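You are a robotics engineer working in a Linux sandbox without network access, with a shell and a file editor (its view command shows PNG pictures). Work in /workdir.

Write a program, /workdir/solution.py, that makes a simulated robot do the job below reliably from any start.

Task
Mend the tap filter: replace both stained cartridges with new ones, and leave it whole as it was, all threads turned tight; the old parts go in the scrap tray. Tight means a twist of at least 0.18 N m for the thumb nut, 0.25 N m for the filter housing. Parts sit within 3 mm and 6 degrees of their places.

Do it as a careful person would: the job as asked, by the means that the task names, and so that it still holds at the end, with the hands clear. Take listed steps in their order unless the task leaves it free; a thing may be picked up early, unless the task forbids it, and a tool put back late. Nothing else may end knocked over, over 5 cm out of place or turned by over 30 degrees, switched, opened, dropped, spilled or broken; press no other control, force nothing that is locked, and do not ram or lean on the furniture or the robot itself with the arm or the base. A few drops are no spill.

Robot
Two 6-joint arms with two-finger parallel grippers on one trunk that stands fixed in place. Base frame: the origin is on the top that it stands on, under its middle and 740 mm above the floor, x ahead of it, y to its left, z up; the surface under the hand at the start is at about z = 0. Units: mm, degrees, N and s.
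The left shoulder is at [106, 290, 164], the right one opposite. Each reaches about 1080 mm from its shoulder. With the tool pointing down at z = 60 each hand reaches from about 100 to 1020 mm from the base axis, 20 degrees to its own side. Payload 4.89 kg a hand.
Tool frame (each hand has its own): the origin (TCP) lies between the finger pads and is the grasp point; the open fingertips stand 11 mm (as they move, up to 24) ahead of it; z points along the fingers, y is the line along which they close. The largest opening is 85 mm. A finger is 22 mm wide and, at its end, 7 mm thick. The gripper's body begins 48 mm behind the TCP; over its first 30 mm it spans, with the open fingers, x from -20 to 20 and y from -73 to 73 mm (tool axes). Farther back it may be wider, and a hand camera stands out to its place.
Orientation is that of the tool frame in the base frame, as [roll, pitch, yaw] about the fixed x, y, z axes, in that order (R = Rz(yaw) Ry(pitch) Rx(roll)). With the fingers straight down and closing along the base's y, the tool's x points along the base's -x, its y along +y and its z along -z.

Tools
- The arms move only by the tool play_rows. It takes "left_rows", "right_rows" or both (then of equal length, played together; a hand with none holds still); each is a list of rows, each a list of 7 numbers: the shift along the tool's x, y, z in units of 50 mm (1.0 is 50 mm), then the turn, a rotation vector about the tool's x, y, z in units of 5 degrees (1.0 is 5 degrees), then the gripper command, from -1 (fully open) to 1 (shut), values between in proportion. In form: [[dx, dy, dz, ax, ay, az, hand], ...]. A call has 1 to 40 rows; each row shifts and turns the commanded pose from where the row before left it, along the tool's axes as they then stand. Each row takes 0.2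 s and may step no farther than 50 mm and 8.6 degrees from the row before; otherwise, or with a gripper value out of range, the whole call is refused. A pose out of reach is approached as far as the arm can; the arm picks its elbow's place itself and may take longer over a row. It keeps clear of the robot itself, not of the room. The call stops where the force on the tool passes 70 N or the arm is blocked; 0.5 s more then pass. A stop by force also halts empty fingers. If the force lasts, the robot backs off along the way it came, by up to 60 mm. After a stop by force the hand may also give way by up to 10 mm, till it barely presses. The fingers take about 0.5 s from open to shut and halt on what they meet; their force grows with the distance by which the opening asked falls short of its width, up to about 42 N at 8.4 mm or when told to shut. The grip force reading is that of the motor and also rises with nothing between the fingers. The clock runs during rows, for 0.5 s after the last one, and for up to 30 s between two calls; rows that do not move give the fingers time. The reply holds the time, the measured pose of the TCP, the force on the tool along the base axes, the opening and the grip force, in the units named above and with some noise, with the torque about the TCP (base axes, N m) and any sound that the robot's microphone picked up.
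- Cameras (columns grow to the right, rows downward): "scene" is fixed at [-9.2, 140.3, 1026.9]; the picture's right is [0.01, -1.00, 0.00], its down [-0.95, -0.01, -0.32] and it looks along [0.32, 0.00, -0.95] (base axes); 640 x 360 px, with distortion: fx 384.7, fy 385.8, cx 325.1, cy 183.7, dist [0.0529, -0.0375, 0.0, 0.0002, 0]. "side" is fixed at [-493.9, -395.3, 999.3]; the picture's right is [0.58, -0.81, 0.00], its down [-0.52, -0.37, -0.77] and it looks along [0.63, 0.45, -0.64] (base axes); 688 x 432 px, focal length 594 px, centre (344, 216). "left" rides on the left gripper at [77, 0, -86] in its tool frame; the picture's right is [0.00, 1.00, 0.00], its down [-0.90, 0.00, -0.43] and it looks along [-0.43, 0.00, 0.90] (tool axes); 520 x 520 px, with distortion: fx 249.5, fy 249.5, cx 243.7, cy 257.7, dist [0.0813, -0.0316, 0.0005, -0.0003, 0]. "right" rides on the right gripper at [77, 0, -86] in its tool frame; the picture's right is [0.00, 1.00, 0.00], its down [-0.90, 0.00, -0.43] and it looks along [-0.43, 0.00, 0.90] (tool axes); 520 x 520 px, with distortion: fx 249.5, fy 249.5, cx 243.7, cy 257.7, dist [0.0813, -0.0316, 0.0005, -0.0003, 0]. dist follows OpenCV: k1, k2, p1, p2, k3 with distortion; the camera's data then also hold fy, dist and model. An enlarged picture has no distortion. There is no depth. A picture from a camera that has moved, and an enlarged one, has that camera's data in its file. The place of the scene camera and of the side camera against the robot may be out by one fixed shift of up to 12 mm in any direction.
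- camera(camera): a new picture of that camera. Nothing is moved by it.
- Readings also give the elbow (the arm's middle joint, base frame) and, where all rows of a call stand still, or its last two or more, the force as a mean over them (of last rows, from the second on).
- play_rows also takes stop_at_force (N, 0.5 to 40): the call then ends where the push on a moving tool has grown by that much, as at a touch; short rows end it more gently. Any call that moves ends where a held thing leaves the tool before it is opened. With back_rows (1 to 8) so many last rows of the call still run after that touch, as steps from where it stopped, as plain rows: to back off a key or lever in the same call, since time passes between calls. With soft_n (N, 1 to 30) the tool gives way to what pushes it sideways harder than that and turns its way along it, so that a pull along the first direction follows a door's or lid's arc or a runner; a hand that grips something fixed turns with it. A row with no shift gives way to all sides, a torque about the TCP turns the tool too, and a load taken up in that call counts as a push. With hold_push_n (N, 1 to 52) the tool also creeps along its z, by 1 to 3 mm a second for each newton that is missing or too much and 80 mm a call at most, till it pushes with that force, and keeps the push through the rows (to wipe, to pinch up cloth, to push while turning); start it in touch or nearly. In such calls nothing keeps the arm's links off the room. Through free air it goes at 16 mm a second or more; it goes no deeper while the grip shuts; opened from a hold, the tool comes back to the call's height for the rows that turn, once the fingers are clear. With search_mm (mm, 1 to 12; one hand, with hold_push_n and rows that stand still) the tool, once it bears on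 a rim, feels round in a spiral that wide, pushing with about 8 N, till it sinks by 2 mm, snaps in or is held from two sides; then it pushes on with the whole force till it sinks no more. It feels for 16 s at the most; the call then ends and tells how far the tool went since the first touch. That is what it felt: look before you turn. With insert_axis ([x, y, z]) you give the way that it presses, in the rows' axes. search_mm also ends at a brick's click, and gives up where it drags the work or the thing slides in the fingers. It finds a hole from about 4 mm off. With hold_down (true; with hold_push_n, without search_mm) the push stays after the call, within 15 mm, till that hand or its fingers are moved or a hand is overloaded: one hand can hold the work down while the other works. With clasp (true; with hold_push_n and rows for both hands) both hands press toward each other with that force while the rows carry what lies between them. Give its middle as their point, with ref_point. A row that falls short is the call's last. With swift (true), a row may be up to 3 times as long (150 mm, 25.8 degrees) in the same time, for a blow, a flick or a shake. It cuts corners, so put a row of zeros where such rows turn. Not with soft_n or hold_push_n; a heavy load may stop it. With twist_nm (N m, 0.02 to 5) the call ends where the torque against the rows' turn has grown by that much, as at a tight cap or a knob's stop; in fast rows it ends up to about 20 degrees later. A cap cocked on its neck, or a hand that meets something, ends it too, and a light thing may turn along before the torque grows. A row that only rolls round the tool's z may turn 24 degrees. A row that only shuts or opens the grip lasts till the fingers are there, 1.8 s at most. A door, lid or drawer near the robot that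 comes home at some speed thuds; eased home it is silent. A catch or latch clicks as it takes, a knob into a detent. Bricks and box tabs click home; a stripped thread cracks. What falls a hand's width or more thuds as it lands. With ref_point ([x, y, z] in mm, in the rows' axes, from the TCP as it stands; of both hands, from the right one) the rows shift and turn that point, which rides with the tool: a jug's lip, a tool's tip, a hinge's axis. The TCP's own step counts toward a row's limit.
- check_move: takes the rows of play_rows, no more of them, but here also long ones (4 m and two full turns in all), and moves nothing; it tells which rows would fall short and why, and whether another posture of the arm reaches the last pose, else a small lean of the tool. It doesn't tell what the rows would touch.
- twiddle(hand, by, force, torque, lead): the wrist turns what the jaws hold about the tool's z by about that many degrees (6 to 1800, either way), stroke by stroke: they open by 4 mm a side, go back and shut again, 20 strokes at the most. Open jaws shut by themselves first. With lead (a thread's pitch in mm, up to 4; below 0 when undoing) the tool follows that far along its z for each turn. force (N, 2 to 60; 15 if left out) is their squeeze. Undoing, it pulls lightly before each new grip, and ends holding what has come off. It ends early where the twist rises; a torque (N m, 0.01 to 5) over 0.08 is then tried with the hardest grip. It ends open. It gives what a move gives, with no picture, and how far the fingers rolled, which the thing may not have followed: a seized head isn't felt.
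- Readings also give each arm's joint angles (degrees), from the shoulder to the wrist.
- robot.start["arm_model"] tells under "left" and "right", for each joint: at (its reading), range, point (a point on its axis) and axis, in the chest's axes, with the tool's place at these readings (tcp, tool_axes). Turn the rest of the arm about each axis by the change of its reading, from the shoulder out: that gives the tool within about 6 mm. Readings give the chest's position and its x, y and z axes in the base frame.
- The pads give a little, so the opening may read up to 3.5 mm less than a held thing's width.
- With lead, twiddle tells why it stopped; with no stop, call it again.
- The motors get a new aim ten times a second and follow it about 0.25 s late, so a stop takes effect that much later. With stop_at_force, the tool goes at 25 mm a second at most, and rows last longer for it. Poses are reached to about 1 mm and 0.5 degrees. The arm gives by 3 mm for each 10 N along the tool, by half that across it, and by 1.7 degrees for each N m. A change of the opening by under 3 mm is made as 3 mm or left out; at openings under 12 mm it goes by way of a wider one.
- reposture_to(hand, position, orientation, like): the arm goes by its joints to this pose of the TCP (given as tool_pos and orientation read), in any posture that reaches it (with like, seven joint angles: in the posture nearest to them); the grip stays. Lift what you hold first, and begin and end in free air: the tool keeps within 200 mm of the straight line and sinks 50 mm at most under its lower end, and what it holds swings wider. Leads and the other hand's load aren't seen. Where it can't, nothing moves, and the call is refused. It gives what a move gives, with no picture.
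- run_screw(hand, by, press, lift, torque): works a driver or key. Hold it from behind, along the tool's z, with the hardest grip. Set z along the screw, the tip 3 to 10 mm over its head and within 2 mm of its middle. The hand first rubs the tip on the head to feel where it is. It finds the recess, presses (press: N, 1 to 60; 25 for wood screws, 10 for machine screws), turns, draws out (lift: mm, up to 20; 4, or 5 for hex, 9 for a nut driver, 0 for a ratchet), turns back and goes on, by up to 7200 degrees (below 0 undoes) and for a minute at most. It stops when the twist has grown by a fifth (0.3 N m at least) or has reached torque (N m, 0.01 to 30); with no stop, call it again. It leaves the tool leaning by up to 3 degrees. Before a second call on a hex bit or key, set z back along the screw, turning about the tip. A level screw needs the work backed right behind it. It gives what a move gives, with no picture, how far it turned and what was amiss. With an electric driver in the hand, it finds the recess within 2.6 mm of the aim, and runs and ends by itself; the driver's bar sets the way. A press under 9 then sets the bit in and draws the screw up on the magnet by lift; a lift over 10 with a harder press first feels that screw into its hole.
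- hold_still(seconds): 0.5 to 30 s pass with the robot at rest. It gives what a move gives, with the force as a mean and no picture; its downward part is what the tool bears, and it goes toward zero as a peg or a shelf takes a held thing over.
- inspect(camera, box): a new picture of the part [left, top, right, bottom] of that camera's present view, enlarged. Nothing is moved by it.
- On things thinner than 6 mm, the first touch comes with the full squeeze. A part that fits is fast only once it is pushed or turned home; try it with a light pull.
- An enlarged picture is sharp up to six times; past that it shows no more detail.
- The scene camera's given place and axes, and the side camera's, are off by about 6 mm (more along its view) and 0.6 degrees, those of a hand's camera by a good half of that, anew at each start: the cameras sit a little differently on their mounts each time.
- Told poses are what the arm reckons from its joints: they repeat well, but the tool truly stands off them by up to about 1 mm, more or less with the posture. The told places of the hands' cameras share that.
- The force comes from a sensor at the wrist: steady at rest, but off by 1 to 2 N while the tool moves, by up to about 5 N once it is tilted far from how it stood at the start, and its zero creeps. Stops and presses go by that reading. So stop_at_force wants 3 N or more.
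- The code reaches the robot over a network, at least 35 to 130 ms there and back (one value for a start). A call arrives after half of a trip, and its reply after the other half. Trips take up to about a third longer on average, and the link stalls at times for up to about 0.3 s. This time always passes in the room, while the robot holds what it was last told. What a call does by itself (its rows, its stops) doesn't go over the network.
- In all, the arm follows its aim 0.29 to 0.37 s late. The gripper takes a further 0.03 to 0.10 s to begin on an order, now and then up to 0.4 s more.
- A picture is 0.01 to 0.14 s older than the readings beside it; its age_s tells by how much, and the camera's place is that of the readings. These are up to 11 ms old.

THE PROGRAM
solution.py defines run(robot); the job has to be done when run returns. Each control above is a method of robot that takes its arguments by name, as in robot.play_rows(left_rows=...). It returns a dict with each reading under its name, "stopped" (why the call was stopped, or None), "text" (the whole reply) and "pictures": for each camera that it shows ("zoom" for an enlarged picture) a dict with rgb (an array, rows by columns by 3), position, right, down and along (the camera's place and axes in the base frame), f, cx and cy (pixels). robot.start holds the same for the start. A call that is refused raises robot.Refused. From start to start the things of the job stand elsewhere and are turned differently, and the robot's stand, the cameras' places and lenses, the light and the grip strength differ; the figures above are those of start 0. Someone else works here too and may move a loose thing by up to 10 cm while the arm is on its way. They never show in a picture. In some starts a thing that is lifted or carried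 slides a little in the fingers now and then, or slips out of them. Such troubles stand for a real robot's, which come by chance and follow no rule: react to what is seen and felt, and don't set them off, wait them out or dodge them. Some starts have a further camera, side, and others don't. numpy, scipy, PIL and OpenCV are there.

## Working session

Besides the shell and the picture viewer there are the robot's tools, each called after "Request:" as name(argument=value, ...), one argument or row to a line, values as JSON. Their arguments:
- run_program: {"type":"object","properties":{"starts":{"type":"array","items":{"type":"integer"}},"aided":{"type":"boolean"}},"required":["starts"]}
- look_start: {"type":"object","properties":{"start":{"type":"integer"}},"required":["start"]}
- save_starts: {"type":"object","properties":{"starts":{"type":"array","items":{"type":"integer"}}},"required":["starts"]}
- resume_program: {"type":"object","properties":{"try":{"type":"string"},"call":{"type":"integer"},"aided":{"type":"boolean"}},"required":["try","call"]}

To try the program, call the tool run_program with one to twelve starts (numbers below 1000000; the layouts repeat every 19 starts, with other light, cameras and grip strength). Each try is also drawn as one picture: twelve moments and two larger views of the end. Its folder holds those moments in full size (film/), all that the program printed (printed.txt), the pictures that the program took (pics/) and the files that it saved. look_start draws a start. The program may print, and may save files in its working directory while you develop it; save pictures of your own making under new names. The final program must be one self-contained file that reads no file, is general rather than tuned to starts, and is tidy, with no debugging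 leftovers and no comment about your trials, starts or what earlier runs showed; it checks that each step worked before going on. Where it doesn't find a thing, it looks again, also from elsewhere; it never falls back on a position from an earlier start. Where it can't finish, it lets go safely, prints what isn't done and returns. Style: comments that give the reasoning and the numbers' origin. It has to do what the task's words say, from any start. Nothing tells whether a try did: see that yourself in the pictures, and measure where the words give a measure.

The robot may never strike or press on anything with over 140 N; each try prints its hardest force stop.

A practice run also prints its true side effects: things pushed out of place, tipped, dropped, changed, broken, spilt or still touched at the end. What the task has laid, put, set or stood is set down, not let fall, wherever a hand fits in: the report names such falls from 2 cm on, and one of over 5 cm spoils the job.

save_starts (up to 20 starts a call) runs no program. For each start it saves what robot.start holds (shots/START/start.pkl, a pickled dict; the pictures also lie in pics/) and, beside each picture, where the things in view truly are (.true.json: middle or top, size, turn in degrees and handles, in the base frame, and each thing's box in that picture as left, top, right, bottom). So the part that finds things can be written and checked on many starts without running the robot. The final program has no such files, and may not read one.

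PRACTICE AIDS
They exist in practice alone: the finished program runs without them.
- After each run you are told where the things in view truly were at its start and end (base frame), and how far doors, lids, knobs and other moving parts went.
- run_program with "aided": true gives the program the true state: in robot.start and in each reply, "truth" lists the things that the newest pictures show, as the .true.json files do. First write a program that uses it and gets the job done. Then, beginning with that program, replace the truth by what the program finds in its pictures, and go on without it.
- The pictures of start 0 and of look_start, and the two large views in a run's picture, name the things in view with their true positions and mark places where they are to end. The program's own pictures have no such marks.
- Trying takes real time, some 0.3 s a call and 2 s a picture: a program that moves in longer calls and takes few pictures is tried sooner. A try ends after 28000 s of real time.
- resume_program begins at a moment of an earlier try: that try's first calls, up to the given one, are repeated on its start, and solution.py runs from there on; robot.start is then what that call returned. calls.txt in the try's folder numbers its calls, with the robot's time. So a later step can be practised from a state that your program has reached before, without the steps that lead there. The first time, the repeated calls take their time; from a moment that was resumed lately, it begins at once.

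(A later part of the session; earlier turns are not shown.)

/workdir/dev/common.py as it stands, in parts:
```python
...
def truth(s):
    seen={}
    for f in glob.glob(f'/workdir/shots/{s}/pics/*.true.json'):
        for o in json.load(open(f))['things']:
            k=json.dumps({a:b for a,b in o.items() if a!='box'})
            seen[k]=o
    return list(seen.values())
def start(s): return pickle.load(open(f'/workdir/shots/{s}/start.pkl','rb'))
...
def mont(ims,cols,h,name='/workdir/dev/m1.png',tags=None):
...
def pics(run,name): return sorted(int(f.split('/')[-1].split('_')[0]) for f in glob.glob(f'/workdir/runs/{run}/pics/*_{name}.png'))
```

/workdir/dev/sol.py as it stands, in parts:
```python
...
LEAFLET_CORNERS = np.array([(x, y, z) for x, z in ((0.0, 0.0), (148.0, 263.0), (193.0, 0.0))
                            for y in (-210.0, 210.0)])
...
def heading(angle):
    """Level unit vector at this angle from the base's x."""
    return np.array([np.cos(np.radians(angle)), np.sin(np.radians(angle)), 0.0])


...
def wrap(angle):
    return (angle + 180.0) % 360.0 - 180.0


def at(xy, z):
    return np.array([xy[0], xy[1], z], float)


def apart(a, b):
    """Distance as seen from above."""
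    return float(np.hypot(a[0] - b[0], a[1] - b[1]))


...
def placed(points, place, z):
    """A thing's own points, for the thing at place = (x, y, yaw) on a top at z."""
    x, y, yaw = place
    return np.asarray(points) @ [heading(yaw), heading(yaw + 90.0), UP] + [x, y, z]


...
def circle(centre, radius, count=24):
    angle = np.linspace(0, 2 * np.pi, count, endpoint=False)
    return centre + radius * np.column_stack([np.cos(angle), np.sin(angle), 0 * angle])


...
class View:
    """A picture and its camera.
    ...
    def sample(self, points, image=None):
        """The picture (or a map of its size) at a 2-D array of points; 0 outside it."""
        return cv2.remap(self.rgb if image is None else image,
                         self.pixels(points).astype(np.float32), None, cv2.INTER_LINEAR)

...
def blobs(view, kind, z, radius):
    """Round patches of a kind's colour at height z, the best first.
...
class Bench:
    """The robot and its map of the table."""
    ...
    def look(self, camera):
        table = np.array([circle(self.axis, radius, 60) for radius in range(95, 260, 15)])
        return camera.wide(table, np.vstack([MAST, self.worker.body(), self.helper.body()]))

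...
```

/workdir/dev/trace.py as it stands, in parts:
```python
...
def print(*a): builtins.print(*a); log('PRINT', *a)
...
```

Request:
resume_program(
  try="012_start0",
  call=402,
  aided=true,
)

```text
start 0: the program crashed; ended at 574 s after 1 calls; force stops 0; side effects: none; picture: runs/013_start0/film.png
truly, at the start (base frame, mm): sediment cartridge middle [113.0, 87.0, 8.0], turned 104.0 degrees; carbon cartridge middle [219.0, 102.0, 75.0], turned -94.0 degrees; sediment cartridge middle [135.0, -195.0, 8.0], turned 90.0 degrees; resin cartridge middle [219.0, 102.0, 109.0], turned -94.0 degrees; filter housing middle [219.0, 102.0, 92.0], turned -94.0 degrees; stained cartridge middle [219.0, 102.0, 58.0], turned -94.0 degrees; stained cartridge middle [219.0, 102.0, 92.0], turned -94.0 degrees; scrap top [314.0, -93.0, 4.0], turned 61.0 degrees; leaflet middle [567.0, 207.0, 132.0], turned -100.0 degrees; scrap tray middle [314.0, -93.0, 14.0], turned 61.0 degrees
truly, at the end (base frame, mm): bowl seal middle [219.0, 102.0, 38.0], turned -94.0 degrees; sediment cartridge middle [219.0, 102.0, 58.0], turned 102.0 degrees; carbon cartridge middle [219.0, 101.0, 75.0], turned -65.0 degrees; sediment cartridge middle [219.0, 102.0, 92.0], turned 91.0 degrees; resin cartridge middle [219.0, 101.0, 109.0], turned -105.0 degrees; thumb nut middle [219.0, 102.0, 126.0], turned -167.0 degrees; filter housing middle [371.0, 100.0, 52.0], turned 79.0 degrees; stained cartridge middle [329.0, -70.0, 12.0], turned -104.0 degrees; stained cartridge middle [298.0, -117.0, 12.0], turned 156.0 degrees; scrap top [314.0, -93.0, 4.0], turned 61.0 degrees; scrap tray middle [314.0, -93.0, 14.0], turned 61.0 degrees; leaflet middle [567.0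, 207.0, 132.0], turned -100.0 degrees
Traceback (most recent call last):
  File "solution.py", line 58, in run
    a=A(robot,'right'); state(a,'begin'); print([o for o in a.pic()['truth'] if 'nut' in o['name']])
                        ~~~~~^^^^^^^^^^^
  File "solution.py", line 56, in state
    print(tag,'t',l['time'],'j7',l['right_joint angles'][6],'T',l['right_wrist_torque'][2],r['right_wrist_torque'][2],'Fz',l['right_force'][2],'w',l['right_grip_width'],[(x.get('yaw'),x.get('centre',x.get('top'))[2]) for x in o],(l['stopped'] or '')[:170])
                                                                                           ~^^^^^^^^^^^^^^^^^^^^^^
KeyError: 'right_wrist_torque'
```

```bash
cd /workdir && sed -i "s/,r\['right_wrist_torque'\]\[2\],'Fz'/,'Fz'/" dev/e2.py && cat dev/xlib.py dev/e2.py > solution.py
```

```text
(no output)
```

Request:
resume_program(
  try="012_start0",
  call=402,
  aided=true,
)

```text
start 0: the program ran to its end; ended at 807 s after 198 calls; force stops 0; side effects: wf nut is still touched; picture: runs/014_start0/film.png
truly, at the start (base frame, mm): sediment cartridge middle [113.0, 87.0, 8.0], turned 104.0 degrees; carbon cartridge middle [219.0, 102.0, 75.0], turned -94.0 degrees; sediment cartridge middle [135.0, -195.0, 8.0], turned 90.0 degrees; resin cartridge middle [219.0, 102.0, 109.0], turned -94.0 degrees; filter housing middle [219.0, 102.0, 92.0], turned -94.0 degrees; stained cartridge middle [219.0, 102.0, 58.0], turned -94.0 degrees; stained cartridge middle [219.0, 102.0, 92.0], turned -94.0 degrees; scrap top [314.0, -93.0, 4.0], turned 61.0 degrees; leaflet middle [567.0, 207.0, 132.0], turned -100.0 degrees; scrap tray middle [314.0, -93.0, 14.0], turned 61.0 degrees
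truly, at the end (base frame, mm): bowl seal middle [219.0, 102.0, 38.0], turned -94.0 degrees; sediment cartridge middle [219.0, 102.0, 58.0], turned 102.0 degrees; carbon cartridge middle [219.0, 101.0, 75.0], turned -64.0 degrees; sediment cartridge middle [219.0, 102.0, 92.0], turned 92.0 degrees; resin cartridge middle [219.0, 101.0, 109.0], turned -105.0 degrees; thumb nut middle [219.0, 102.0, 125.0], turned -89.0 degrees; filter housing middle [371.0, 100.0, 52.0], turned 79.0 degrees; stained cartridge middle [329.0, -70.0, 12.0], turned -104.0 degrees; stained cartridge middle [298.0, -117.0, 12.0], turned 156.0 degrees; scrap top [314.0, -93.0, 4.0], turned 61.0 degrees; scrap tray middle [314.0, -93.0, 14.0], turned 61.0 degrees; leaflet middle [567.0, 207.0, 132.0], turned -100.0 degrees
 T -0.05 Fz -0.6 w 28.9 [(-77.0, 125.0)] 
  back t 743.2 j7 150.9 T -0.04 Fz -0.1 w 28.9 [(-77.0, 125.0)] 
tight 0.3 t 761.2 j7 164.7 T 0.12 Fz 0.1 w 28.9 [(-90.0, 125.0)] stopped in row 33 (right hand): the torque grew by the amount asked; the commanded pose is now the measured one
rest t 762.8 j7 164.7 T 0.2 Fz 0.8 w 28.9 [(-90.0, 125.0)] 
rest t 764.4 j7 164.6 T -0.22 Fz 0.5 w 28.9 [(-90.0, 125.0)] 
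  back t 765.4 j7 164.6 T -0.22 Fz 0.7 w 28.9 [(-90.0, 125.0)] 
  back t 767.4 j7 164.3 T -0.28 Fz 4.4 w 28.9 [(-90.0, 125.0)] 
  back t 768.4 j7 164.2 T -0.17 Fz 4.7 w 28.9 [(-90.0, 125.0)] 
  back t 769.5 j7 163.9 T -0.45 Fz 4.1 w 28.9 [(-90.0, 125.0)] 
  back t 770.5 j7 163.5 T -0.43 Fz 4.6 w 28.9 [(-90.0, 125.0)] 
  back t 771.5 j7 163.2 T -0.4 Fz 5.4 w 29.2 [(-90.0, 125.0)] 
  back t 772.6 j7 162.8 T -0.2 Fz 4.3 w 29.2 [(-90.0, 125.0)] 
  back t 773.9 j7 162.4 T -0.5 Fz 5.5 w 29.2 [(-90.0, 125.0)] 
  back t 774.9 j7 162.2 T -0.33 Fz 5.7 w 29.2 [(-90.0, 125.0)] 
  back t 776.0 j7 161.9 T -0.58 Fz 4.8 w 29.2 [(-90.0, 125.0)] 
  back t 777.0 j7 161.3 T -0.63 Fz 4.3 w 29.2 [(-90.0, 125.0)] 
  back t 778.0 j7 160.8 T -0.64 Fz 4.6 w 29.2 [(-90.0, 125.0)] 
  back t 779.1 j7 160.6 T -0.68 Fz 4.8 w 29.2 [(-90.0, 125.0)] 
  back t 780.2 j7 160.3 T -0.64 Fz 4.1 w 29.2 [(-90.0, 125.0)] 
tight 0.45 t 788.6 j7 162.1 T 0.18 Fz -0.1 w 29.2 [(-90.0, 125.0)] stopped in row 22 (right hand): the torque grew by the amount asked; the commanded pose is now the measured one
rest t 790.2 j7 162.2 T -0.06 Fz 0.0 w 29.2 [(-90.0, 125.0)] 
rest t 791.9 j7 162.2 T -0.35 Fz 0.2 w 29.2 [(-90.0, 125.0)] 
  back t 792.9 j7 162.1 T -0.04 Fz -0.4 w 29.2 [(-90.0, 125.0)] 
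  back t 793.9 j7 161.9 T -0.37 Fz 0.4 w 29.2 [(-90.0, 125.0)] 
  back t 795.0 j7 161.6 T -0.17 Fz 0.9 w 29.2 [(-90.0, 125.0)] 
  back t 796.0 j7 161.4 T -0.5 Fz -0.4 w 29.2 [(-90.0, 125.0)] 
  back t 797.0 j7 161.0 T -0.56 Fz 0.6 w 29.2 [(-90.0, 125.0)] 
  back t 798.2 j7 160.7 T -0.54 Fz 0.1 w 29.2 [(-90.0, 125.0)] 
  back t 799.2 j7 160.2 T -0.48 Fz 1.3 w 29.2 [(-90.0, 125.0)] 
  back t 800.3 j7 159.7 T -0.56 Fz 0.1 w 29.2 [(-90.0, 125.0)] 
  back t 801.3 j7 159.5 T -0.59 Fz -0.3 w 29.2 [(-90.0, 125.0)] 
  back t 802.3 j7 159.0 T -0.71 Fz 0.0 w 29.2 [(-89.0, 125.0)] 
  back t 803.4 j7 158.7 T -0.44 Fz 0.0 w 29.7 [(-89.0, 125.0)] 
  back t 804.4 j7 158.2 T -0.68 Fz 0.0 w 29.7 [(-89.0, 125.0)] 
  back t 805.4 j7 157.8 T -0.45 Fz -0.2 w 29.7 [(-89.0, 125.0)] 
  back t 806.4 j7 157.4 T -0.4 Fz 0.9 w 29.7 [(-89.0, 125.0)]
```

```bash
cd /workdir && cut -c1-260 runs/014_start0/printed.txt
```

```text
begin t 573.5 j7 -0.1 T -0.03 Fz 0.1 w 40.8 [(-167.0, 126.0)] 
[{'name': 'thumb nut', 'centre': [219.0, 102.0, 126.0], 'size': [40.0, 40.0, 15.0], 'yaw': -167.0, 'tilt': 0, 'foot_top_z': [119.0, 134.0]}]
shut t 577.0 j7 -120.3 T 0.0 Fz 0.9 w 28.9 [(-167.0, 126.0)] 
fwd t 585.8 j7 -88.3 T 0.01 Fz 0.0 w 28.9 [(161.0, 126.0)] 
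fwd t 594.7 j7 -56.1 T 0.02 Fz 0.2 w 28.9 [(130.0, 126.0)] 
fwd t 603.5 j7 -24.4 T 0.01 Fz 0.2 w 28.9 [(98.0, 126.0)] 
fwd t 612.3 j7 7.7 T 0.02 Fz 0.6 w 28.9 [(66.0, 126.0)] 
fwd t 621.2 j7 39.9 T 0.01 Fz 0.5 w 28.9 [(34.0, 125.0)] 
fwd t 630.0 j7 71.9 T 0.01 Fz 0.1 w 28.9 [(2.0, 125.0)] 
fwd t 638.8 j7 103.7 T 0.02 Fz 0.0 w 28.9 [(-30.0, 125.0)] 
fwd t 647.6 j7 135.7 T 0.01 Fz 0.4 w 28.9 [(-62.0, 125.0)] 
rest t 649.3 j7 135.6 T 0.01 Fz 0.3 w 28.9 [(-62.0, 125.0)] 
rest t 650.9 j7 135.6 T -0.01 Fz 0.1 w 28.9 [(-62.0, 125.0)] 
rest t 652.5 j7 135.6 T -0.01 Fz 0.2 w 28.9 [(-62.0, 125.0)] 
  back t 653.5 j7 135.6 T 0.0 Fz 0.0 w 28.9 [(-62.0, 125.0)] 
  back t 654.6 j7 135.1 T -0.05 Fz 0.1 w 28.9 [(-61.0, 125.0)] 
  back t 655.6 j7 134.7 T -0.04 Fz 0.1 w 28.9 [(-61.0, 125.0)] 
  back t 656.6 j7 134.2 T -0.02 Fz 0.5 w 28.9 [(-60.0, 125.0)] 
  back t 657.7 j7 133.7 T -0.03 Fz 0.9 w 28.9 [(-60.0, 125.0)] 
  back t 658.9 j7 133.3 T -0.04 Fz 0.5 w 28.9 [(-60.0, 125.0)] 
  back t 659.9 j7 133.2 T -0.02 Fz 0.7 w 28.9 [(-59.0, 125.0)] 
  back t 661.0 j7 132.8 T -0.05 Fz 0.5 w 28.9 [(-59.0, 125.0)] 
  back t 662.0 j7 132.2 T -0.05 Fz 0.1 w 28.9 [(-58.0, 125.0)] 
  back t 663.0 j7 131.8 T -0.05 Fz -0.4 w 28.9 [(-58.0, 125.0)] 
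  back t 664.0 j7 131.3 T -0.05 Fz -0.1 w 28.9 [(-57.0, 125.0)] 
  back t 665.1 j7 130.8 T -0.05 Fz -0.3 w 28.9 [(-57.0, 125.0)] 
  back t 666.1 j7 130.8 T -0.05 Fz -0.2 w 28.9 [(-57.0, 125.0)] 
  back t 667.1 j7 130.3 T -0.02 Fz 0.2 w 28.9 [(-57.0, 125.0)] 
tight 0.1 t 687.2 j7 146.0 T -0.03 Fz 0.2 w 28.9 [(-72.0, 125.0)] 
rest t 688.8 j7 146.1 T -0.02 Fz 0.2 w 28.9 [(-72.0, 125.0)] 
rest t 690.5 j7 146.1 T -0.02 Fz 0.1 w 28.9 [(-72.0, 125.0)] 
  back t 691.5 j7 146.1 T -0.02 Fz 0.2 w 28.9 [(-72.0, 125.0)] 
  back t 692.5 j7 145.5 T -0.05 Fz -0.2 w 28.9 [(-72.0, 125.0)] 
  back t 693.6 j7 145.0 T -0.04 Fz -0.1 w 28.9 [(-71.0, 125.0)] 
  back t 694.6 j7 144.5 T -0.04 Fz -0.2 w 28.9 [(-71.0, 125.0)] 
  back t 695.8 j7 144.5 T -0.04 Fz 0.1 w 28.9 [(-70.0, 125.0)] 
  back t 696.8 j7 144.0 T -0.04 Fz -0.3 w 28.9 [(-70.0, 125.0)] 
  back t 697.9 j7 143.6 T -0.04 Fz -0.1 w 28.9 [(-70.0, 125.0)] 
  back t 698.9 j7 143.1 T -0.03 Fz 0.0 w 28.9 [(-69.0, 125.0)] 
  back t 699.9 j7 142.7 T -0.04 Fz 0.0 w 28.9 [(-69.0, 125.0)] 
  back t 701.2 j7 142.2 T -0.04 Fz 0.5 w 28.9 [(-68.0, 125.0)] 
  back t 702.2 j7 141.8 T -0.05 Fz 0.7 w 28.9 [(-68.0, 125.0)] 
  back t 703.2 j7 141.3 T -0.05 Fz 0.6 w 28.9 [(-67.0, 125.0)] 
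  back t 704.3 j7 140.9 T -0.06 Fz 0.6 w 28.9 [(-67.0, 125.0)] 
  back t 705.3 j7 140.9 T -0.05 Fz 0.6 w 28.9 [(-67.0, 125.0)] 
tight 0.2 t 725.5 j7 156.3 T 0.02 Fz -0.2 w 28.9 [(-82.0, 125.0)] 
rest t 727.1 j7 156.3 T 0.02 Fz -0.3 w 28.9 [(-82.0, 125.0)] 
rest t 728.7 j7 156.3 T 0.02 Fz -0.6 w 28.9 [(-82.0, 125.0)] 
  back t 729.7 j7 156.3 T 0.02 Fz -0.1 w 28.9 [(-82.0, 125.0)] 
  back t 730.8 j7 155.9 T -0.04 Fz -3.4 w 28.9 [(-82.0, 125.0)] 
  back t 731.8 j7 155.4 T -0.04 Fz -3.8 w 28.9 [(-81.0, 125.0)] 
  back t 732.8 j7 155.0 T -0.04 Fz -3.7 w 28.9 [(-81.0, 125.0)] 
  back t 733.9 j7 154.5 T -0.03 Fz -3.3 w 28.9 [(-80.0, 125.0)] 
  back t 734.9 j7 154.5 T -0.03 Fz -3.2 w 28.9 [(-80.0, 125.0)] 
  back t 735.9 j7 154.1 T -0.03 Fz -3.1 w 28.9 [(-80.0, 125.0)] 
  back t 736.9 j7 153.6 T -0.04 Fz -3.2 w 28.9 [(-80.0, 125.0)] 
  back t 738.0 j7 153.2 T -0.04 Fz -0.2 w 28.9 [(-79.0, 125.0)] 
  back t 739.0 j7 152.7 T -0.05 Fz -0.1 w 28.9 [(-79.0, 125.0)] 
  back t 740.0 j7 152.3 T -0.04 Fz -0.4 w 28.9 [(-78.0, 125.0)] 
  back t 741.1 j7 151.8 T -0.05 Fz -0.5 w 28.9 [(-78.0, 125.0)] 
  back t 742.2 j7 151.4 T -0.05 Fz -0.6 w 28.9 [(-77.0, 125.0)] 
  back t 743.2 j7 150.9 T -0.04 Fz -0.1 w 28.9 [(-77.0, 125.0)] 
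tight 0.3 t 761.2 j7 164.7 T 0.12 Fz 0.1 w 28.9 [(-90.0, 125.0)] stopped in row 33 (right hand): the torque grew by the amount asked; the commanded pose is now the measured one
rest t 762.8 j7 164.7 T 0.2 Fz 0.8 w 28.9 [(-90.0, 125.0)] 
rest t 764.4 j7 164.6 T -0.22 Fz 0.5 w 28.9 [(-90.0, 125.0)] 
  back t 765.4 j7 164.6 T -0.22 Fz 0.7 w 28.9 [(-90.0, 125.0)] 
  back t 767.4 j7 164.3 T -0.28 Fz 4.4 w 28.9 [(-90.0, 125.0)] 
  back t 768.4 j7 164.2 T -0.17 Fz 4.7 w 28.9 [(-90.0, 125.0)] 
  back t 769.5 j7 163.9 T -0.45 Fz 4.1 w 28.9 [(-90.0, 125.0)] 
  back t 770.5 j7 163.5 T -0.43 Fz 4.6 w 28.9 [(-90.0, 125.0)] 
  back t 771.5 j7 163.2 T -0.4 Fz 5.4 w 29.2 [(-90.0, 125.0)] 
  back t 772.6 j7 162.8 T -0.2 Fz 4.3 w 29.2 [(-90.0, 125.0)] 
  back t 773.9 j7 162.4 T -0.5 Fz 5.5 w 29.2 [(-90.0, 125.0)] 
  back t 774.9 j7 162.2 T -0.33 Fz 5.7 w 29.2 [(-90.0, 125.0)] 
  back t 776.0 j7 161.9 T -0.58 Fz 4.8 w 29.2 [(-90.0, 125.0)] 
  back t 777.0 j7 161.3 T -0.63 Fz 4.3 w 29.2 [(-90.0, 125.0)] 
  back t 778.0 j7 160.8 T -0.64 Fz 4.6 w 29.2 [(-90.0, 125.0)] 
  back t 779.1 j7 160.6 T -0.68 Fz 4.8 w 29.2 [(-90.0, 125.0)] 
  back t 780.2 j7 160.3 T -0.64 Fz 4.1 w 29.2 [(-90.0, 125.0)] 
tight 0.45 t 788.6 j7 162.1 T 0.18 Fz -0.1 w 29.2 [(-90.0, 125.0)] stopped in row 22 (right hand): the torque grew by the amount asked; the commanded pose is now the measured one
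rest t 790.2 j7 162.2 T -0.06 Fz 0.0 w 29.2 [(-90.0, 125.0)] 
rest t 791.9 j7 162.2 T -0.35 Fz 0.2 w 29.2 [(-90.0, 125.0)] 
  back t 792.9 j7 162.1 T -0.04 Fz -0.4 w 29.2 [(-90.0, 125.0)] 
  back t 793.9 j7 161.9 T -0.37 Fz 0.4 w 29.2 [(-90.0, 125.0)] 
  back t 795.0 j7 161.6 T -0.17 Fz 0.9 w 29.2 [(-90.0, 125.0)] 
  back t 796.0 j7 161.4 T -0.5 Fz -0.4 w 29.2 [(-90.0, 125.0)] 
  back t 797.0 j7 161.0 T -0.56 Fz 0.6 w 29.2 [(-90.0, 125.0)] 
  back t 798.2 j7 160.7 T -0.54 Fz 0.1 w 29.2 [(-90.0, 125.0)] 
  back t 799.2 j7 160.2 T -0.48 Fz 1.3 w 29.2 [(-90.0, 125.0)] 
  back t 800.3 j7 159.7 T -0.56 Fz 0.1 w 29.2 [(-90.0, 125.0)] 
  back t 801.3 j7 159.5 T -0.59 Fz -0.3 w 29.2 [(-90.0, 125.0)] 
  back t 802.3 j7 159.0 T -0.71 Fz 0.0 w 29.2 [(-89.0, 125.0)] 
  back t 803.4 j7 158.7 T -0.44 Fz 0.0 w 29.7 [(-89.0, 125.0)] 
  back t 804.4 j7 158.2 T -0.68 Fz 0.0 w 29.7 [(-89.0, 125.0)] 
  back t 805.4 j7 157.8 T -0.45 Fz -0.2 w 29.7 [(-89.0, 125.0)] 
  back t 806.4 j7 157.4 T -0.4 Fz 0.9 w 29.7 [(-89.0, 125.0)] 
```

```bash
cd /workdir && cat dev/t12.py; cat dev/t10.py; cat > dev/t15.py <<'EOF'
import sys; sys.path.insert(0,'dev')
from common import *
from sol import *
for s in range(19):
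    T={o['name']:o for o in truth(s)}
    f=T['filter housing']; c=np.array(f['centre']); 
    def rel(p): d=at(p,0)-at(c,0); return [int(d@heading(f['yaw']+90)),int(d@heading(f['yaw']+180))]
    l=T.get('leaflet'); t=T.get('scrap tray')
    st=start(s)
    print(s,c[:2],f['yaw'],'leaf',l and (rel(l['centre']),wrap(l['yaw']-f['yaw'])),'tray',t and rel(t['centre']),'robot',rel([0,0]),'hands',np.int_(st['left_tool_pos']),np.int_(st['right_tool_pos']))
EOF
python dev/t15.py
```

```text
from sol import *
from common import *
ims=[];S=(3,60,32,127,16,18,1,7,14,5,11,12)
for s in S:
    st=start(s); v=View(st['pictures']['scene'],np.zeros(6))
    y,x=np.meshgrid(np.arange(1000,-1000,-4.),np.arange(1100,-600,-4.)); im=v.sample(np.dstack([x,y,0*x])).astype(np.uint8).copy()
    P=lambda p:(int((1000-p[1])/4),int((1100-p[0])/4))
    for p,c in(((0,0),(255,255,0)),((60,420),(255,255,0)),((60,-420),(255,255,0)),((480,470),(255,0,0)),((480,-470),(255,0,0)),(st['left_tool_pos'],(0,255,0)),(st['right_tool_pos'],(0,255,0))): cv2.circle(im,P(p),4,c,-1)
    ims.append(im)
mont(ims,4,480,tags=S)
from sol import *
from common import *
import os,time,types
np.set_printoptions(precision=0,suppress=True,linewidth=190)
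S=sorted(int(x) for x in os.listdir('../shots'))
t0=time.time()
for s in S:
    st=start(s); T=truth(s); g=lambda n:[o for o in T if o['name']==n]
    rb=types.SimpleNamespace(start=st,camera=lambda camera:st)
    H=[Hand(rb,n) for n in('left','right')]; cam=Camera(rb,'scene')
    v=cam.wide(np.array([circle(at((220,0),0),r,60) for r in range(90,260,15)]),np.vstack([MAST]+[h.balls(h.aim,85) for h in H]))
    c=at(g('filter housing')[0]['centre'],-5)
    B=blobs(v,'housing',142,28); k=int(np.argmin([apart(b,c) for b in B])); out=f'{s} cap {k}/{len(B)} {(B[k]-c)[:2]}'
    L=see_leaflet(v,at(B[k],0))
    if g('leaflet') and L is not None:
        o=g('leaflet')[0]; F=at(o['centre'],0)-96*heading(o['yaw']+90); out+=f" L {np.r_[L[:2]-F[:2],wrap(L[2]-o['yaw']-90)]}"
    else: out+=f' L= {L}'
    P=see_tray(v,0); o=g('scrap')
    out+=f" T {np.r_[P[:2]-o[0]['top'][:2],wrap(2*(P[2]-o[0]['yaw']))/2]}" if P is not None and o else f' T= {P}'
    B=blobs(v,'new',16,21); out+=f" N {[next((i for i,b in enumerate(B) if apart(b,o['centre'])<40),None) for o in g('sediment cartridge')]}/{len(B)}"
    print(out)
print(time.time()-t0)
0 [219. 102.] -94.0 leaf ([339, 129], -6.0) tray [108, -187] robot [-211, -117] hands [513 438 324] [ 547 -124  337]
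1 [314. 100.] -98.0 leaf ([291, -65], -10.0) tray [9, -227] robot [-297, -142] hands [524 418 367] [ 463 -102  395]
2 [226. 141.] -78.0 leaf ([299, -123], -5.0) tray [36, -309] robot [-250, -90] hands [545 504 374] [471 -59 411]
3 [286. 161.] -120.0 leaf ([217, 105], -16.0) tray None robot [-167, -282] hands [600 466 343] [470 -60 385]
4 [284. 240.] -82.0 leaf ([235, 91], -9.0) tray None robot [-314, -198] hands [407 512 365] [ 513 -282  366]
5 [274. 110.] -101.0 leaf ([282, -110], 12.0) tray None robot [-247, -160] hands [429 360 366] [ 459 -119  387]
6 [271. 163.] -105.0 leaf ([319, 25], 6.0) tray None robot [-219, -227] hands [457 513 374] [559 -42 370]
7 [321.  85.] -99.0 leaf ([315, 81], -16.0) tray [51, -186] robot [-303, -134] hands [502 250 390] [ 537 -161  330]
8 [317.  44.] -97.0 leaf ([308, 137], -10.0) tray [90, -268] robot [-309, -82] hands [458 124 413] [ 510 -231  407]
9 [350. 158.] -90.0 leaf ([321, 61], 7.0) tray [46, -221] robot [-350, -158] hands [440 346 384] [466 -88 405]
10 [243. 116.] -77.0 leaf ([325, 84], -8.0) tray [32, -218] robot [-262, -58] hands [405 389 422] [ 548 -117  318]
11 [343. 130.] -98.0 leaf ([231, -98], -5.0) tray None robot [-321, -176] hands [477 575 397] [473 -27 392]
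12 [252. 172.] -76.0 leaf ([310, 117], -13.0) tray [-164, -270] robot [-286, -105] hands [467 435 405] [388  -9 367]
13 [ 101. -118.] 121.0 leaf None tray [-245, -187] robot [25, -153] hands [385 -44 350] [ 466 -484  349]
14 [269.  92.] -78.0 leaf ([303, 112], 13.0) tray [3, -223] robot [-282, -34] hands [609 413 375] [ 549 -115  349]
15 [295. 204.] -81.0 leaf ([274, 85], -13.0) tray [107, -283] robot [-323, -155] hands [531 598 349] [474 -24 412]
16 [212.  96.] -103.0 leaf ([279, -104], 5.0) tray [60, -182] robot [-184, -141] hands [509 420 342] [387 -20 378]
17 [277. 170.] -77.0 leaf ([278, -135], -10.0) tray [-38, -290] robot [-308, -103] hands [472 411 353] [558 -62 335]
18 [259.  99.] -102.0 leaf ([339, 86], -13.0) tray [89, -202] robot [-232, -150] hands [452 331 364] [ 540 -148  369]
```

```bash
cd /workdir/dev && cat > t12.py <<'EOF'
from sol import *
from common import *
ims=[];S=(13,32,51,3,22,0,4,11,15,16,12,8)
for s in S:
    st=start(s); v=View(st['pictures']['scene'],np.zeros(6))
    y,x=np.meshgrid(np.arange(1000,-1000,-4.),np.arange(1100,-600,-4.)); im=v.sample(np.dstack([x,y,0*x])).astype(np.uint8).copy()
    P=lambda p:(int((1000-p[1])/4),int((1100-p[0])/4))
    for p,c in(((0,0),(255,255,0)),((60,420),(255,255,0)),((60,-420),(255,255,0)),(st['left_tool_pos'],(0,255,0)),(st['right_tool_pos'],(0,255,0))): cv2.circle(im,P(p),4,c,-1)
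    ims.append(im)
mont(ims,4,480,tags=S)
mont([start(s)['pictures'][n]['rgb'] for s in (13,32,3) for n in ('scene','side')],2,800,name='m2.png')
EOF
python t12.py
```

```text
(no output)
```

View /workdir/dev/m1.png

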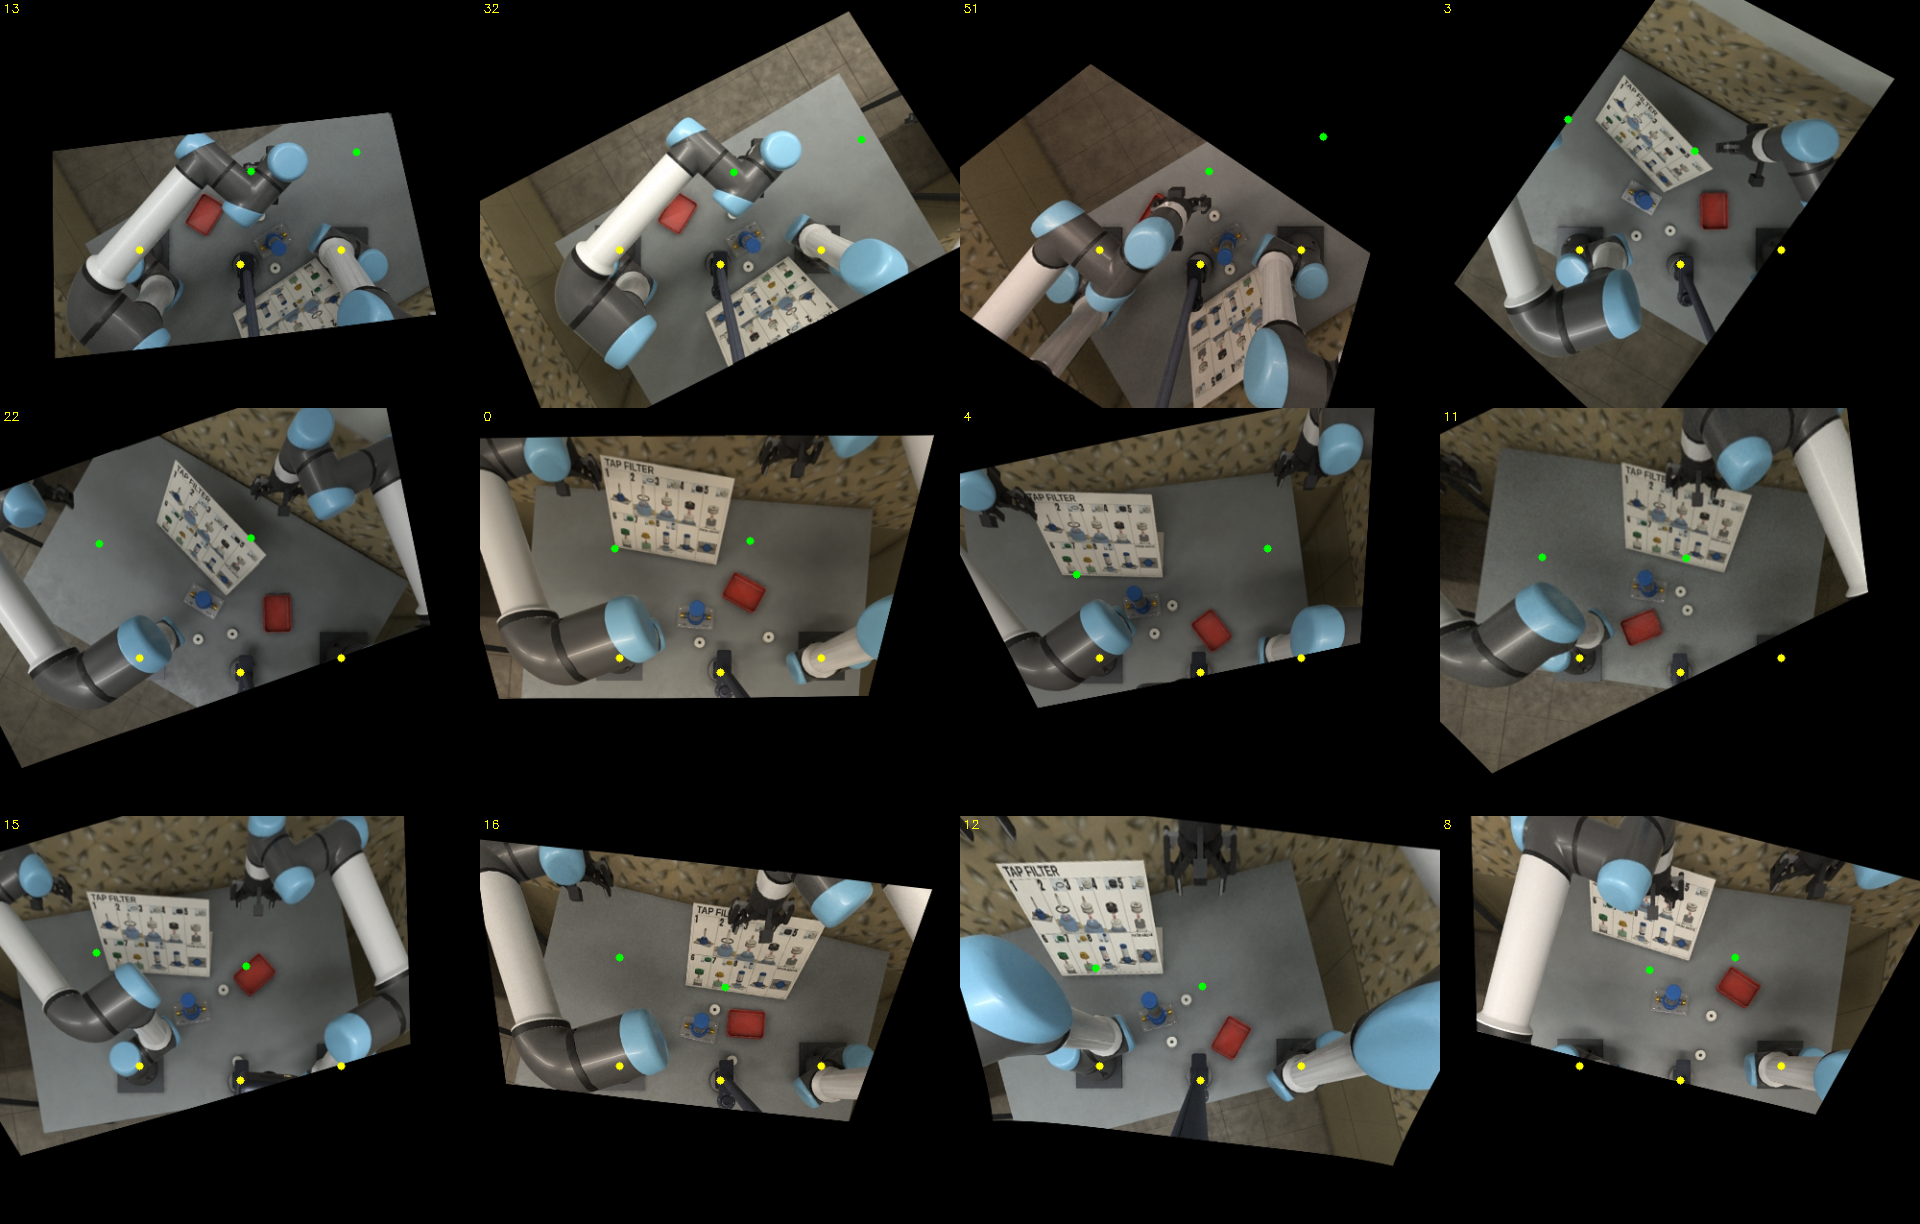

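View /workdir/dev/m2.png

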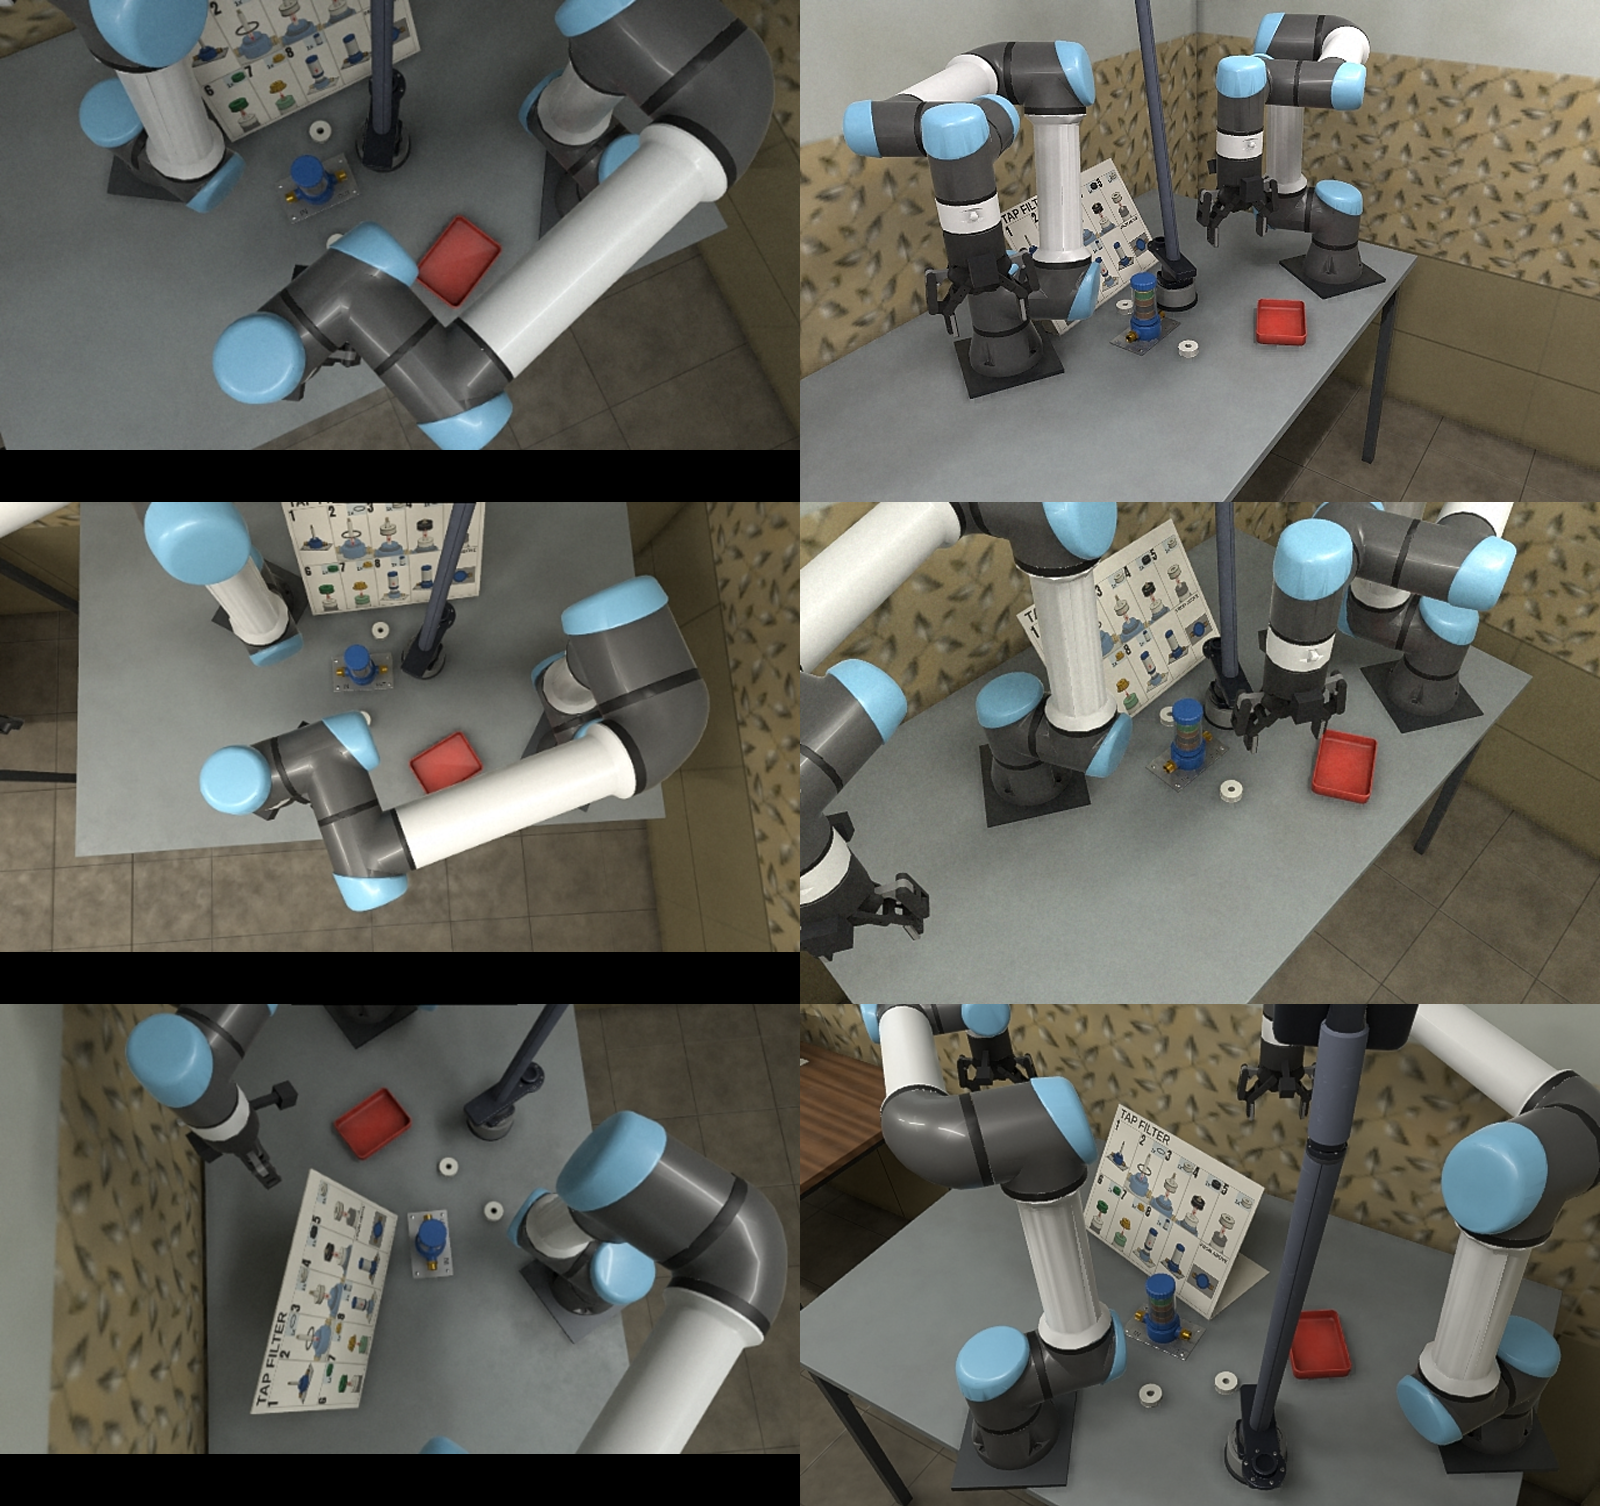

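```bash
cd /workdir/dev && cat > t16.py <<'EOF'
from sol import *
from common import *
import os,types
np.set_printoptions(precision=2,suppress=True,linewidth=190)
S=sorted(int(x) for x in os.listdir('../shots'))
for s in S[::3]+[13,32,51,70]:
    st=start(s); T=truth(s); g=lambda n:[o for o in T if o['name']==n]
    rb=types.SimpleNamespace(start=st,camera=lambda camera:st)
    B=Bench(rb); B.axis=at(g('filter housing')[0]['centre'],-5)
    if not g('leaflet'): continue
    o=g('leaflet')[0]; F=at(o['centre'],0)-96*heading(o['yaw']+90); c=placed(LEAFLET_CORNERS[:4],(*F[:2],o['yaw']+90),-5)
    face=np.linspace(np.linspace(c[0],c[1],60),np.linspace(c[2],c[3],60),40)[3:-3,3:-3]
    out=str(s)
    for cam in B.fixed+[B.worker.camera]:
        v=B.look(cam); v.rgb=cv2.GaussianBlur(v.rgb,(0,0),1.0)
        p=v.sample(face)[v.sample(face,v.shown)>.99]
        tb=np.array([circle(B.axis,r,60) for r in range(95,400,15)]); t=v.sample(tb)[v.sample(tb,v.shown)>.99]
        if len(p)<100 or len(t)<50: continue
        p=p[p.max(1)>np.percentile(p.max(1),45)]
        w=lambda p:np.log((p[:,0]+.01)/(p[:,2]+.01))
        out+=f" | {cam.name} P w{np.percentile(w(p),[10,50,90])} v{np.percentile(p.max(1),10):.2f} T w{np.percentile(w(t),[15,50,70])}"
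    print(out)
EOF
python t16.py
```

```text
0 | scene P w[0.08 0.09 0.1 ] v1.66 T w[-0.01  0.    0.01] | side P w[0.07 0.09 0.09] v1.74 T w[-0.02 -0.    0.01] | right P w[0.06 0.07 0.08] v1.51 T w[-0.03 -0.01  0.05]
3 | scene P w[0.09 0.1  0.11] v1.62 T w[-0.01  0.    0.04] | side P w[0.09 0.11 0.11] v1.81 T w[-0.    0.01  0.1 ] | right P w[0.07 0.09 0.1 ] v1.52 T w[0.   0.02 0.09]
6 | scene P w[0.1  0.11 0.12] v1.82 T w[0.   0.01 0.02] | side P w[0.09 0.09 0.1 ] v1.93 T w[-0.01  0.    0.01] | right P w[0.08 0.09 0.1 ] v1.74 T w[-0.    0.01  0.03]
9 | scene P w[0.09 0.1  0.11] v1.56 T w[-0.02 -0.    0.  ] | side P w[0.1  0.11 0.12] v1.63 T w[-0.01  0.    0.01] | right P w[0.11 0.11 0.12] v1.57 T w[-0.01  0.    0.01]
12 | scene P w[0.09 0.11 0.11] v1.85 T w[-0.    0.01  0.02] | side P w[0.09 0.1  0.11] v1.85 T w[-0.    0.01  0.02] | right P w[0.1  0.1  0.11] v1.84 T w[-0.    0.01  0.02]
15 | scene P w[0.09 0.11 0.11] v1.60 T w[-0.01  0.    0.02] | side P w[0.11 0.11 0.12] v1.90 T w[-0.    0.01  0.06] | right P w[0.1  0.11 0.12] v1.61 T w[-0.    0.02  0.08]
18 | scene P w[0.08 0.1  0.1 ] v1.69 T w[-0.02 -0.01 -0.  ] | side P w[0.09 0.1  0.11] v1.77 T w[-0.03 -0.01 -0.  ] | right P w[0.08 0.09 0.09] v1.56 T w[-0.02 -0.01  0.01]
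21 | scene P w[0.11 0.12 0.13] v1.62 T w[-0.01  0.    0.02] | side P w[0.08 0.1  0.11] v1.46 T w[-0.01  0.    0.01] | right P w[0.11 0.11 0.12] v1.66 T w[-0.    0.01  0.02]
24 | scene P w[0.09 0.1  0.11] v1.58 T w[-0.01 -0.    0.01] | side P w[0.09 0.1  0.11] v1.69 T w[-0.01  0.01  0.03] | right P w[0.09 0.1  0.11] v1.50 T w[-0.01  0.01  0.09]
27 | scene P w[0.11 0.11 0.12] v1.78 T w[-0.01  0.    0.01] | side P w[0.12 0.13 0.13] v1.72 T w[-0.    0.01  0.02] | right P w[0.1  0.1  0.11] v1.70 T w[-0.    0.01  0.06]
30 | scene P w[0.06 0.07 0.08] v1.81 T w[-0.03 -0.02  0.  ] | side P w[0.11 0.11 0.12] v1.94 T w[-0.    0.01  0.03] | right P w[0.09 0.1  0.11] v1.76 T w[-0.01  0.01  0.03]
33 | scene P w[0.09 0.11 0.12] v1.66 T w[-0.01 -0.    0.01] | side P w[0.09 0.1  0.11] v1.55 T w[-0.01 -0.    0.01] | right P w[0.1  0.11 0.11] v1.62 T w[-0.01 -0.    0.01]
36 | scene P w[0.08 0.1  0.11] v1.67 T w[-0.    0.01  0.02] | side P w[0.09 0.1  0.1 ] v1.78 T w[-0.01  0.    0.01] | right P w[0.09 0.1  0.11] v1.69 T w[-0.    0.01  0.03]
39 | scene P w[0.1  0.11 0.12] v1.76 T w[-0.01  0.    0.02] | side P w[0.1  0.11 0.12] v1.84 T w[-0.02 -0.    0.02] | right P w[0.1  0.11 0.11] v1.68 T w[-0.01  0.01  0.09]
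44 | scene P w[0.09 0.11 0.12] v1.61 T w[0.   0.01 0.02] | side P w[0.1  0.11 0.12] v1.58 T w[0.   0.02 0.03] | right P w[0.1  0.11 0.12] v1.51 T w[0.   0.01 0.02]
60 | scene P w[0.09 0.1  0.11] v1.80 T w[-0.01  0.    0.02] | side P w[0.09 0.1  0.11] v1.90 T w[-0.01  0.01  0.1 ] | right P w[0.07 0.09 0.1 ] v1.42 T w[-0.    0.07  0.1 ]
68 | scene P w[0.06 0.07 0.08] v1.77 T w[-0.04 -0.02  0.  ] | side P w[0.07 0.09 0.09] v1.74 T w[-0.02 -0.    0.05] | right P w[0.09 0.1  0.11] v1.68 T w[-0.    0.01  0.03]
73 | scene P w[0.07 0.08 0.09] v1.67 T w[-0.03 -0.02 -0.01] | side P w[-0.24  0.09  0.1 ] v1.85 T w[-0.03 -0.01 -0.  ] | right P w[0.1  0.1  0.11] v1.69 T w[0.01 0.1  0.1 ]
```

```bash
cd /workdir/dev && cat > t17.py <<'EOF'
from sol import *
from common import *
import os,types
np.set_printoptions(precision=2,suppress=True,linewidth=190)
S=sorted(int(x) for x in os.listdir('../shots'))
R={}
for s in S:
    st=start(s); T=truth(s); g=lambda n:[o for o in T if o['name']==n]
    rb=types.SimpleNamespace(start=st,camera=lambda camera:st)
    B=Bench(rb); B.axis=at(g('filter housing')[0]['centre'],-5)
    for cam in B.fixed+[B.worker.camera]:
        v=B.look(cam)
        for b in blobs(v,'new',12,21):
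            if any(apart(b,o['centre'])<30 for o in g('sediment cartridge')):
                p=v.sample(np.array([circle(b,r) for r in (12,16)])).reshape(-1,3)
                w=np.log((p[:,0]+.01)/(p[:,2]+.01))
                R.setdefault(cam.name,[]).append([np.median(w),np.percentile(w,15),np.median(p.max(1))])
for k,r in R.items(): print(k,len(r)); print(np.percentile(r,[0,5,50,95,100],axis=0).T)
EOF
python t17.py; grep -n "measure.* new" ../runs/012_start15/out.txt | head -8 | cut -c1-200;  grep -n "measure.* new" ../runs/012_start3/out.txt | grep None | head -5 | cut -c1-200
```

```text
scene 112
[[ 0.03  0.04  0.08  0.1   0.11]
 [-0.06  0.04  0.07  0.1   0.11]
 [ 1.39  1.61  1.88  2.05  2.1 ]]
side 102
[[ 0.05  0.06  0.09  0.11  0.12]
 [-1.07  0.04  0.08  0.11  0.11]
 [ 1.41  1.5   1.88  2.1   2.24]]
right 22
[[0.06 0.06 0.09 0.11 0.11]
 [0.   0.05 0.08 0.1  0.11]
 [1.67 1.72 1.83 1.93 1.95]]
15:   51.5   measure left new [385.   72.5  -7.7] -> [385.7  70.7  -7.7] d=[ 0.7 -1.8  0. ] q=0.98 face=1.00 ways=2 held=False call=44 
17:   51.5   measure left new [87.5 15.  -7.7] -> None d=[ 0.3 -2.8  0. ] q=0.94 face=0.00 ways=2 held=False call=46 
18:   51.5   measure left new [ 377.5 -432.5   -7.7] -> None  
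19:   51.5   measure left new [597.5  82.5  -7.7] -> None  
20:   51.5   measure scene new [457.5 150.   -7.7] -> None d=[ 8.1 -1.3  0. ] q=0.20 face=0.83 ways=2 held=False call=48 
21:   51.5   measure scene new [742.5 147.5  -7.7] -> None d=[-4.7  5.1  0. ] q=0.19 face=1.00 ways=2 held=False call=49 
22:   51.5   measure scene new [770.  617.5  -7.7] -> None d=[-1.5 -3.   0. ] q=0.22 face=0.83 ways=2 held=False call=50 
23:   51.5   measure side new [97.5 12.5 -7.7] -> None d=[-1.4  0.1  0. ] q=0.84 face=0.44 ways=2 held=False call=52 
201:  506.3   measure right new [286.1 161.2  41.2] -> None  
237:  579.7    measure right new [287.2 161.2 144.3] [[0. 0. 1.],[-0.7  0.7  0. ]] -> None d=[-0.5  0.5  0.3] q=0.85 face=0.38 ways=2 held=True call=370 
246:  594.8   measure right new [286.1 161.2  75.2] -> None  
256:  609.6    measure right new [287.4 161.6 143.4] [[0. 0. 1.],[-1.   0.3  0. ]] -> None d=[-1.8  0.5  0.6] q=0.91 face=0.25 ways=2 held=True call=392 
265:  623.7   measure right new [286.1 161.2  75.2] -> None  
```

```bash
cd /workdir/dev && cat > t18.py <<'EOF'
from sol import *
from common import *
print(pics('012_start15','zoom')[:20]); print(pics('012_start3','zoom')[-40:])
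EOF
python t18.py; grep -c . ../runs/012_start3/calls.txt; grep -n "inspect\|camera" ../runs/012_start3/calls.txt | awk '{n++; if ($1 ~ /:(370|392)$/) print n,$0}'; grep -n "inspect\|camera" ../runs/012_start15/calls.txt | awk '{n++; if ($1 ~ /:(46)$/) print n,$0}'
```

```text
[7, 11, 23, 26, 30, 33, 39, 44, 49, 52, 54, 56, 57, 58, 60, 61, 62, 66, 67, 72]
[349, 360, 363, 366, 369, 375, 381, 385, 388, 393, 400, 404, 407, 412, 421, 424, 427, 430, 435, 443, 446, 450, 453, 458, 466, 469, 472, 476, 481, 489, 492, 495, 498, 504, 512, 515, 518, 521, 526, 535]
489
102 370:370 579.7 s inspect
108 392:392 609.7 s inspect
19 46:46 54.4 s inspect
```

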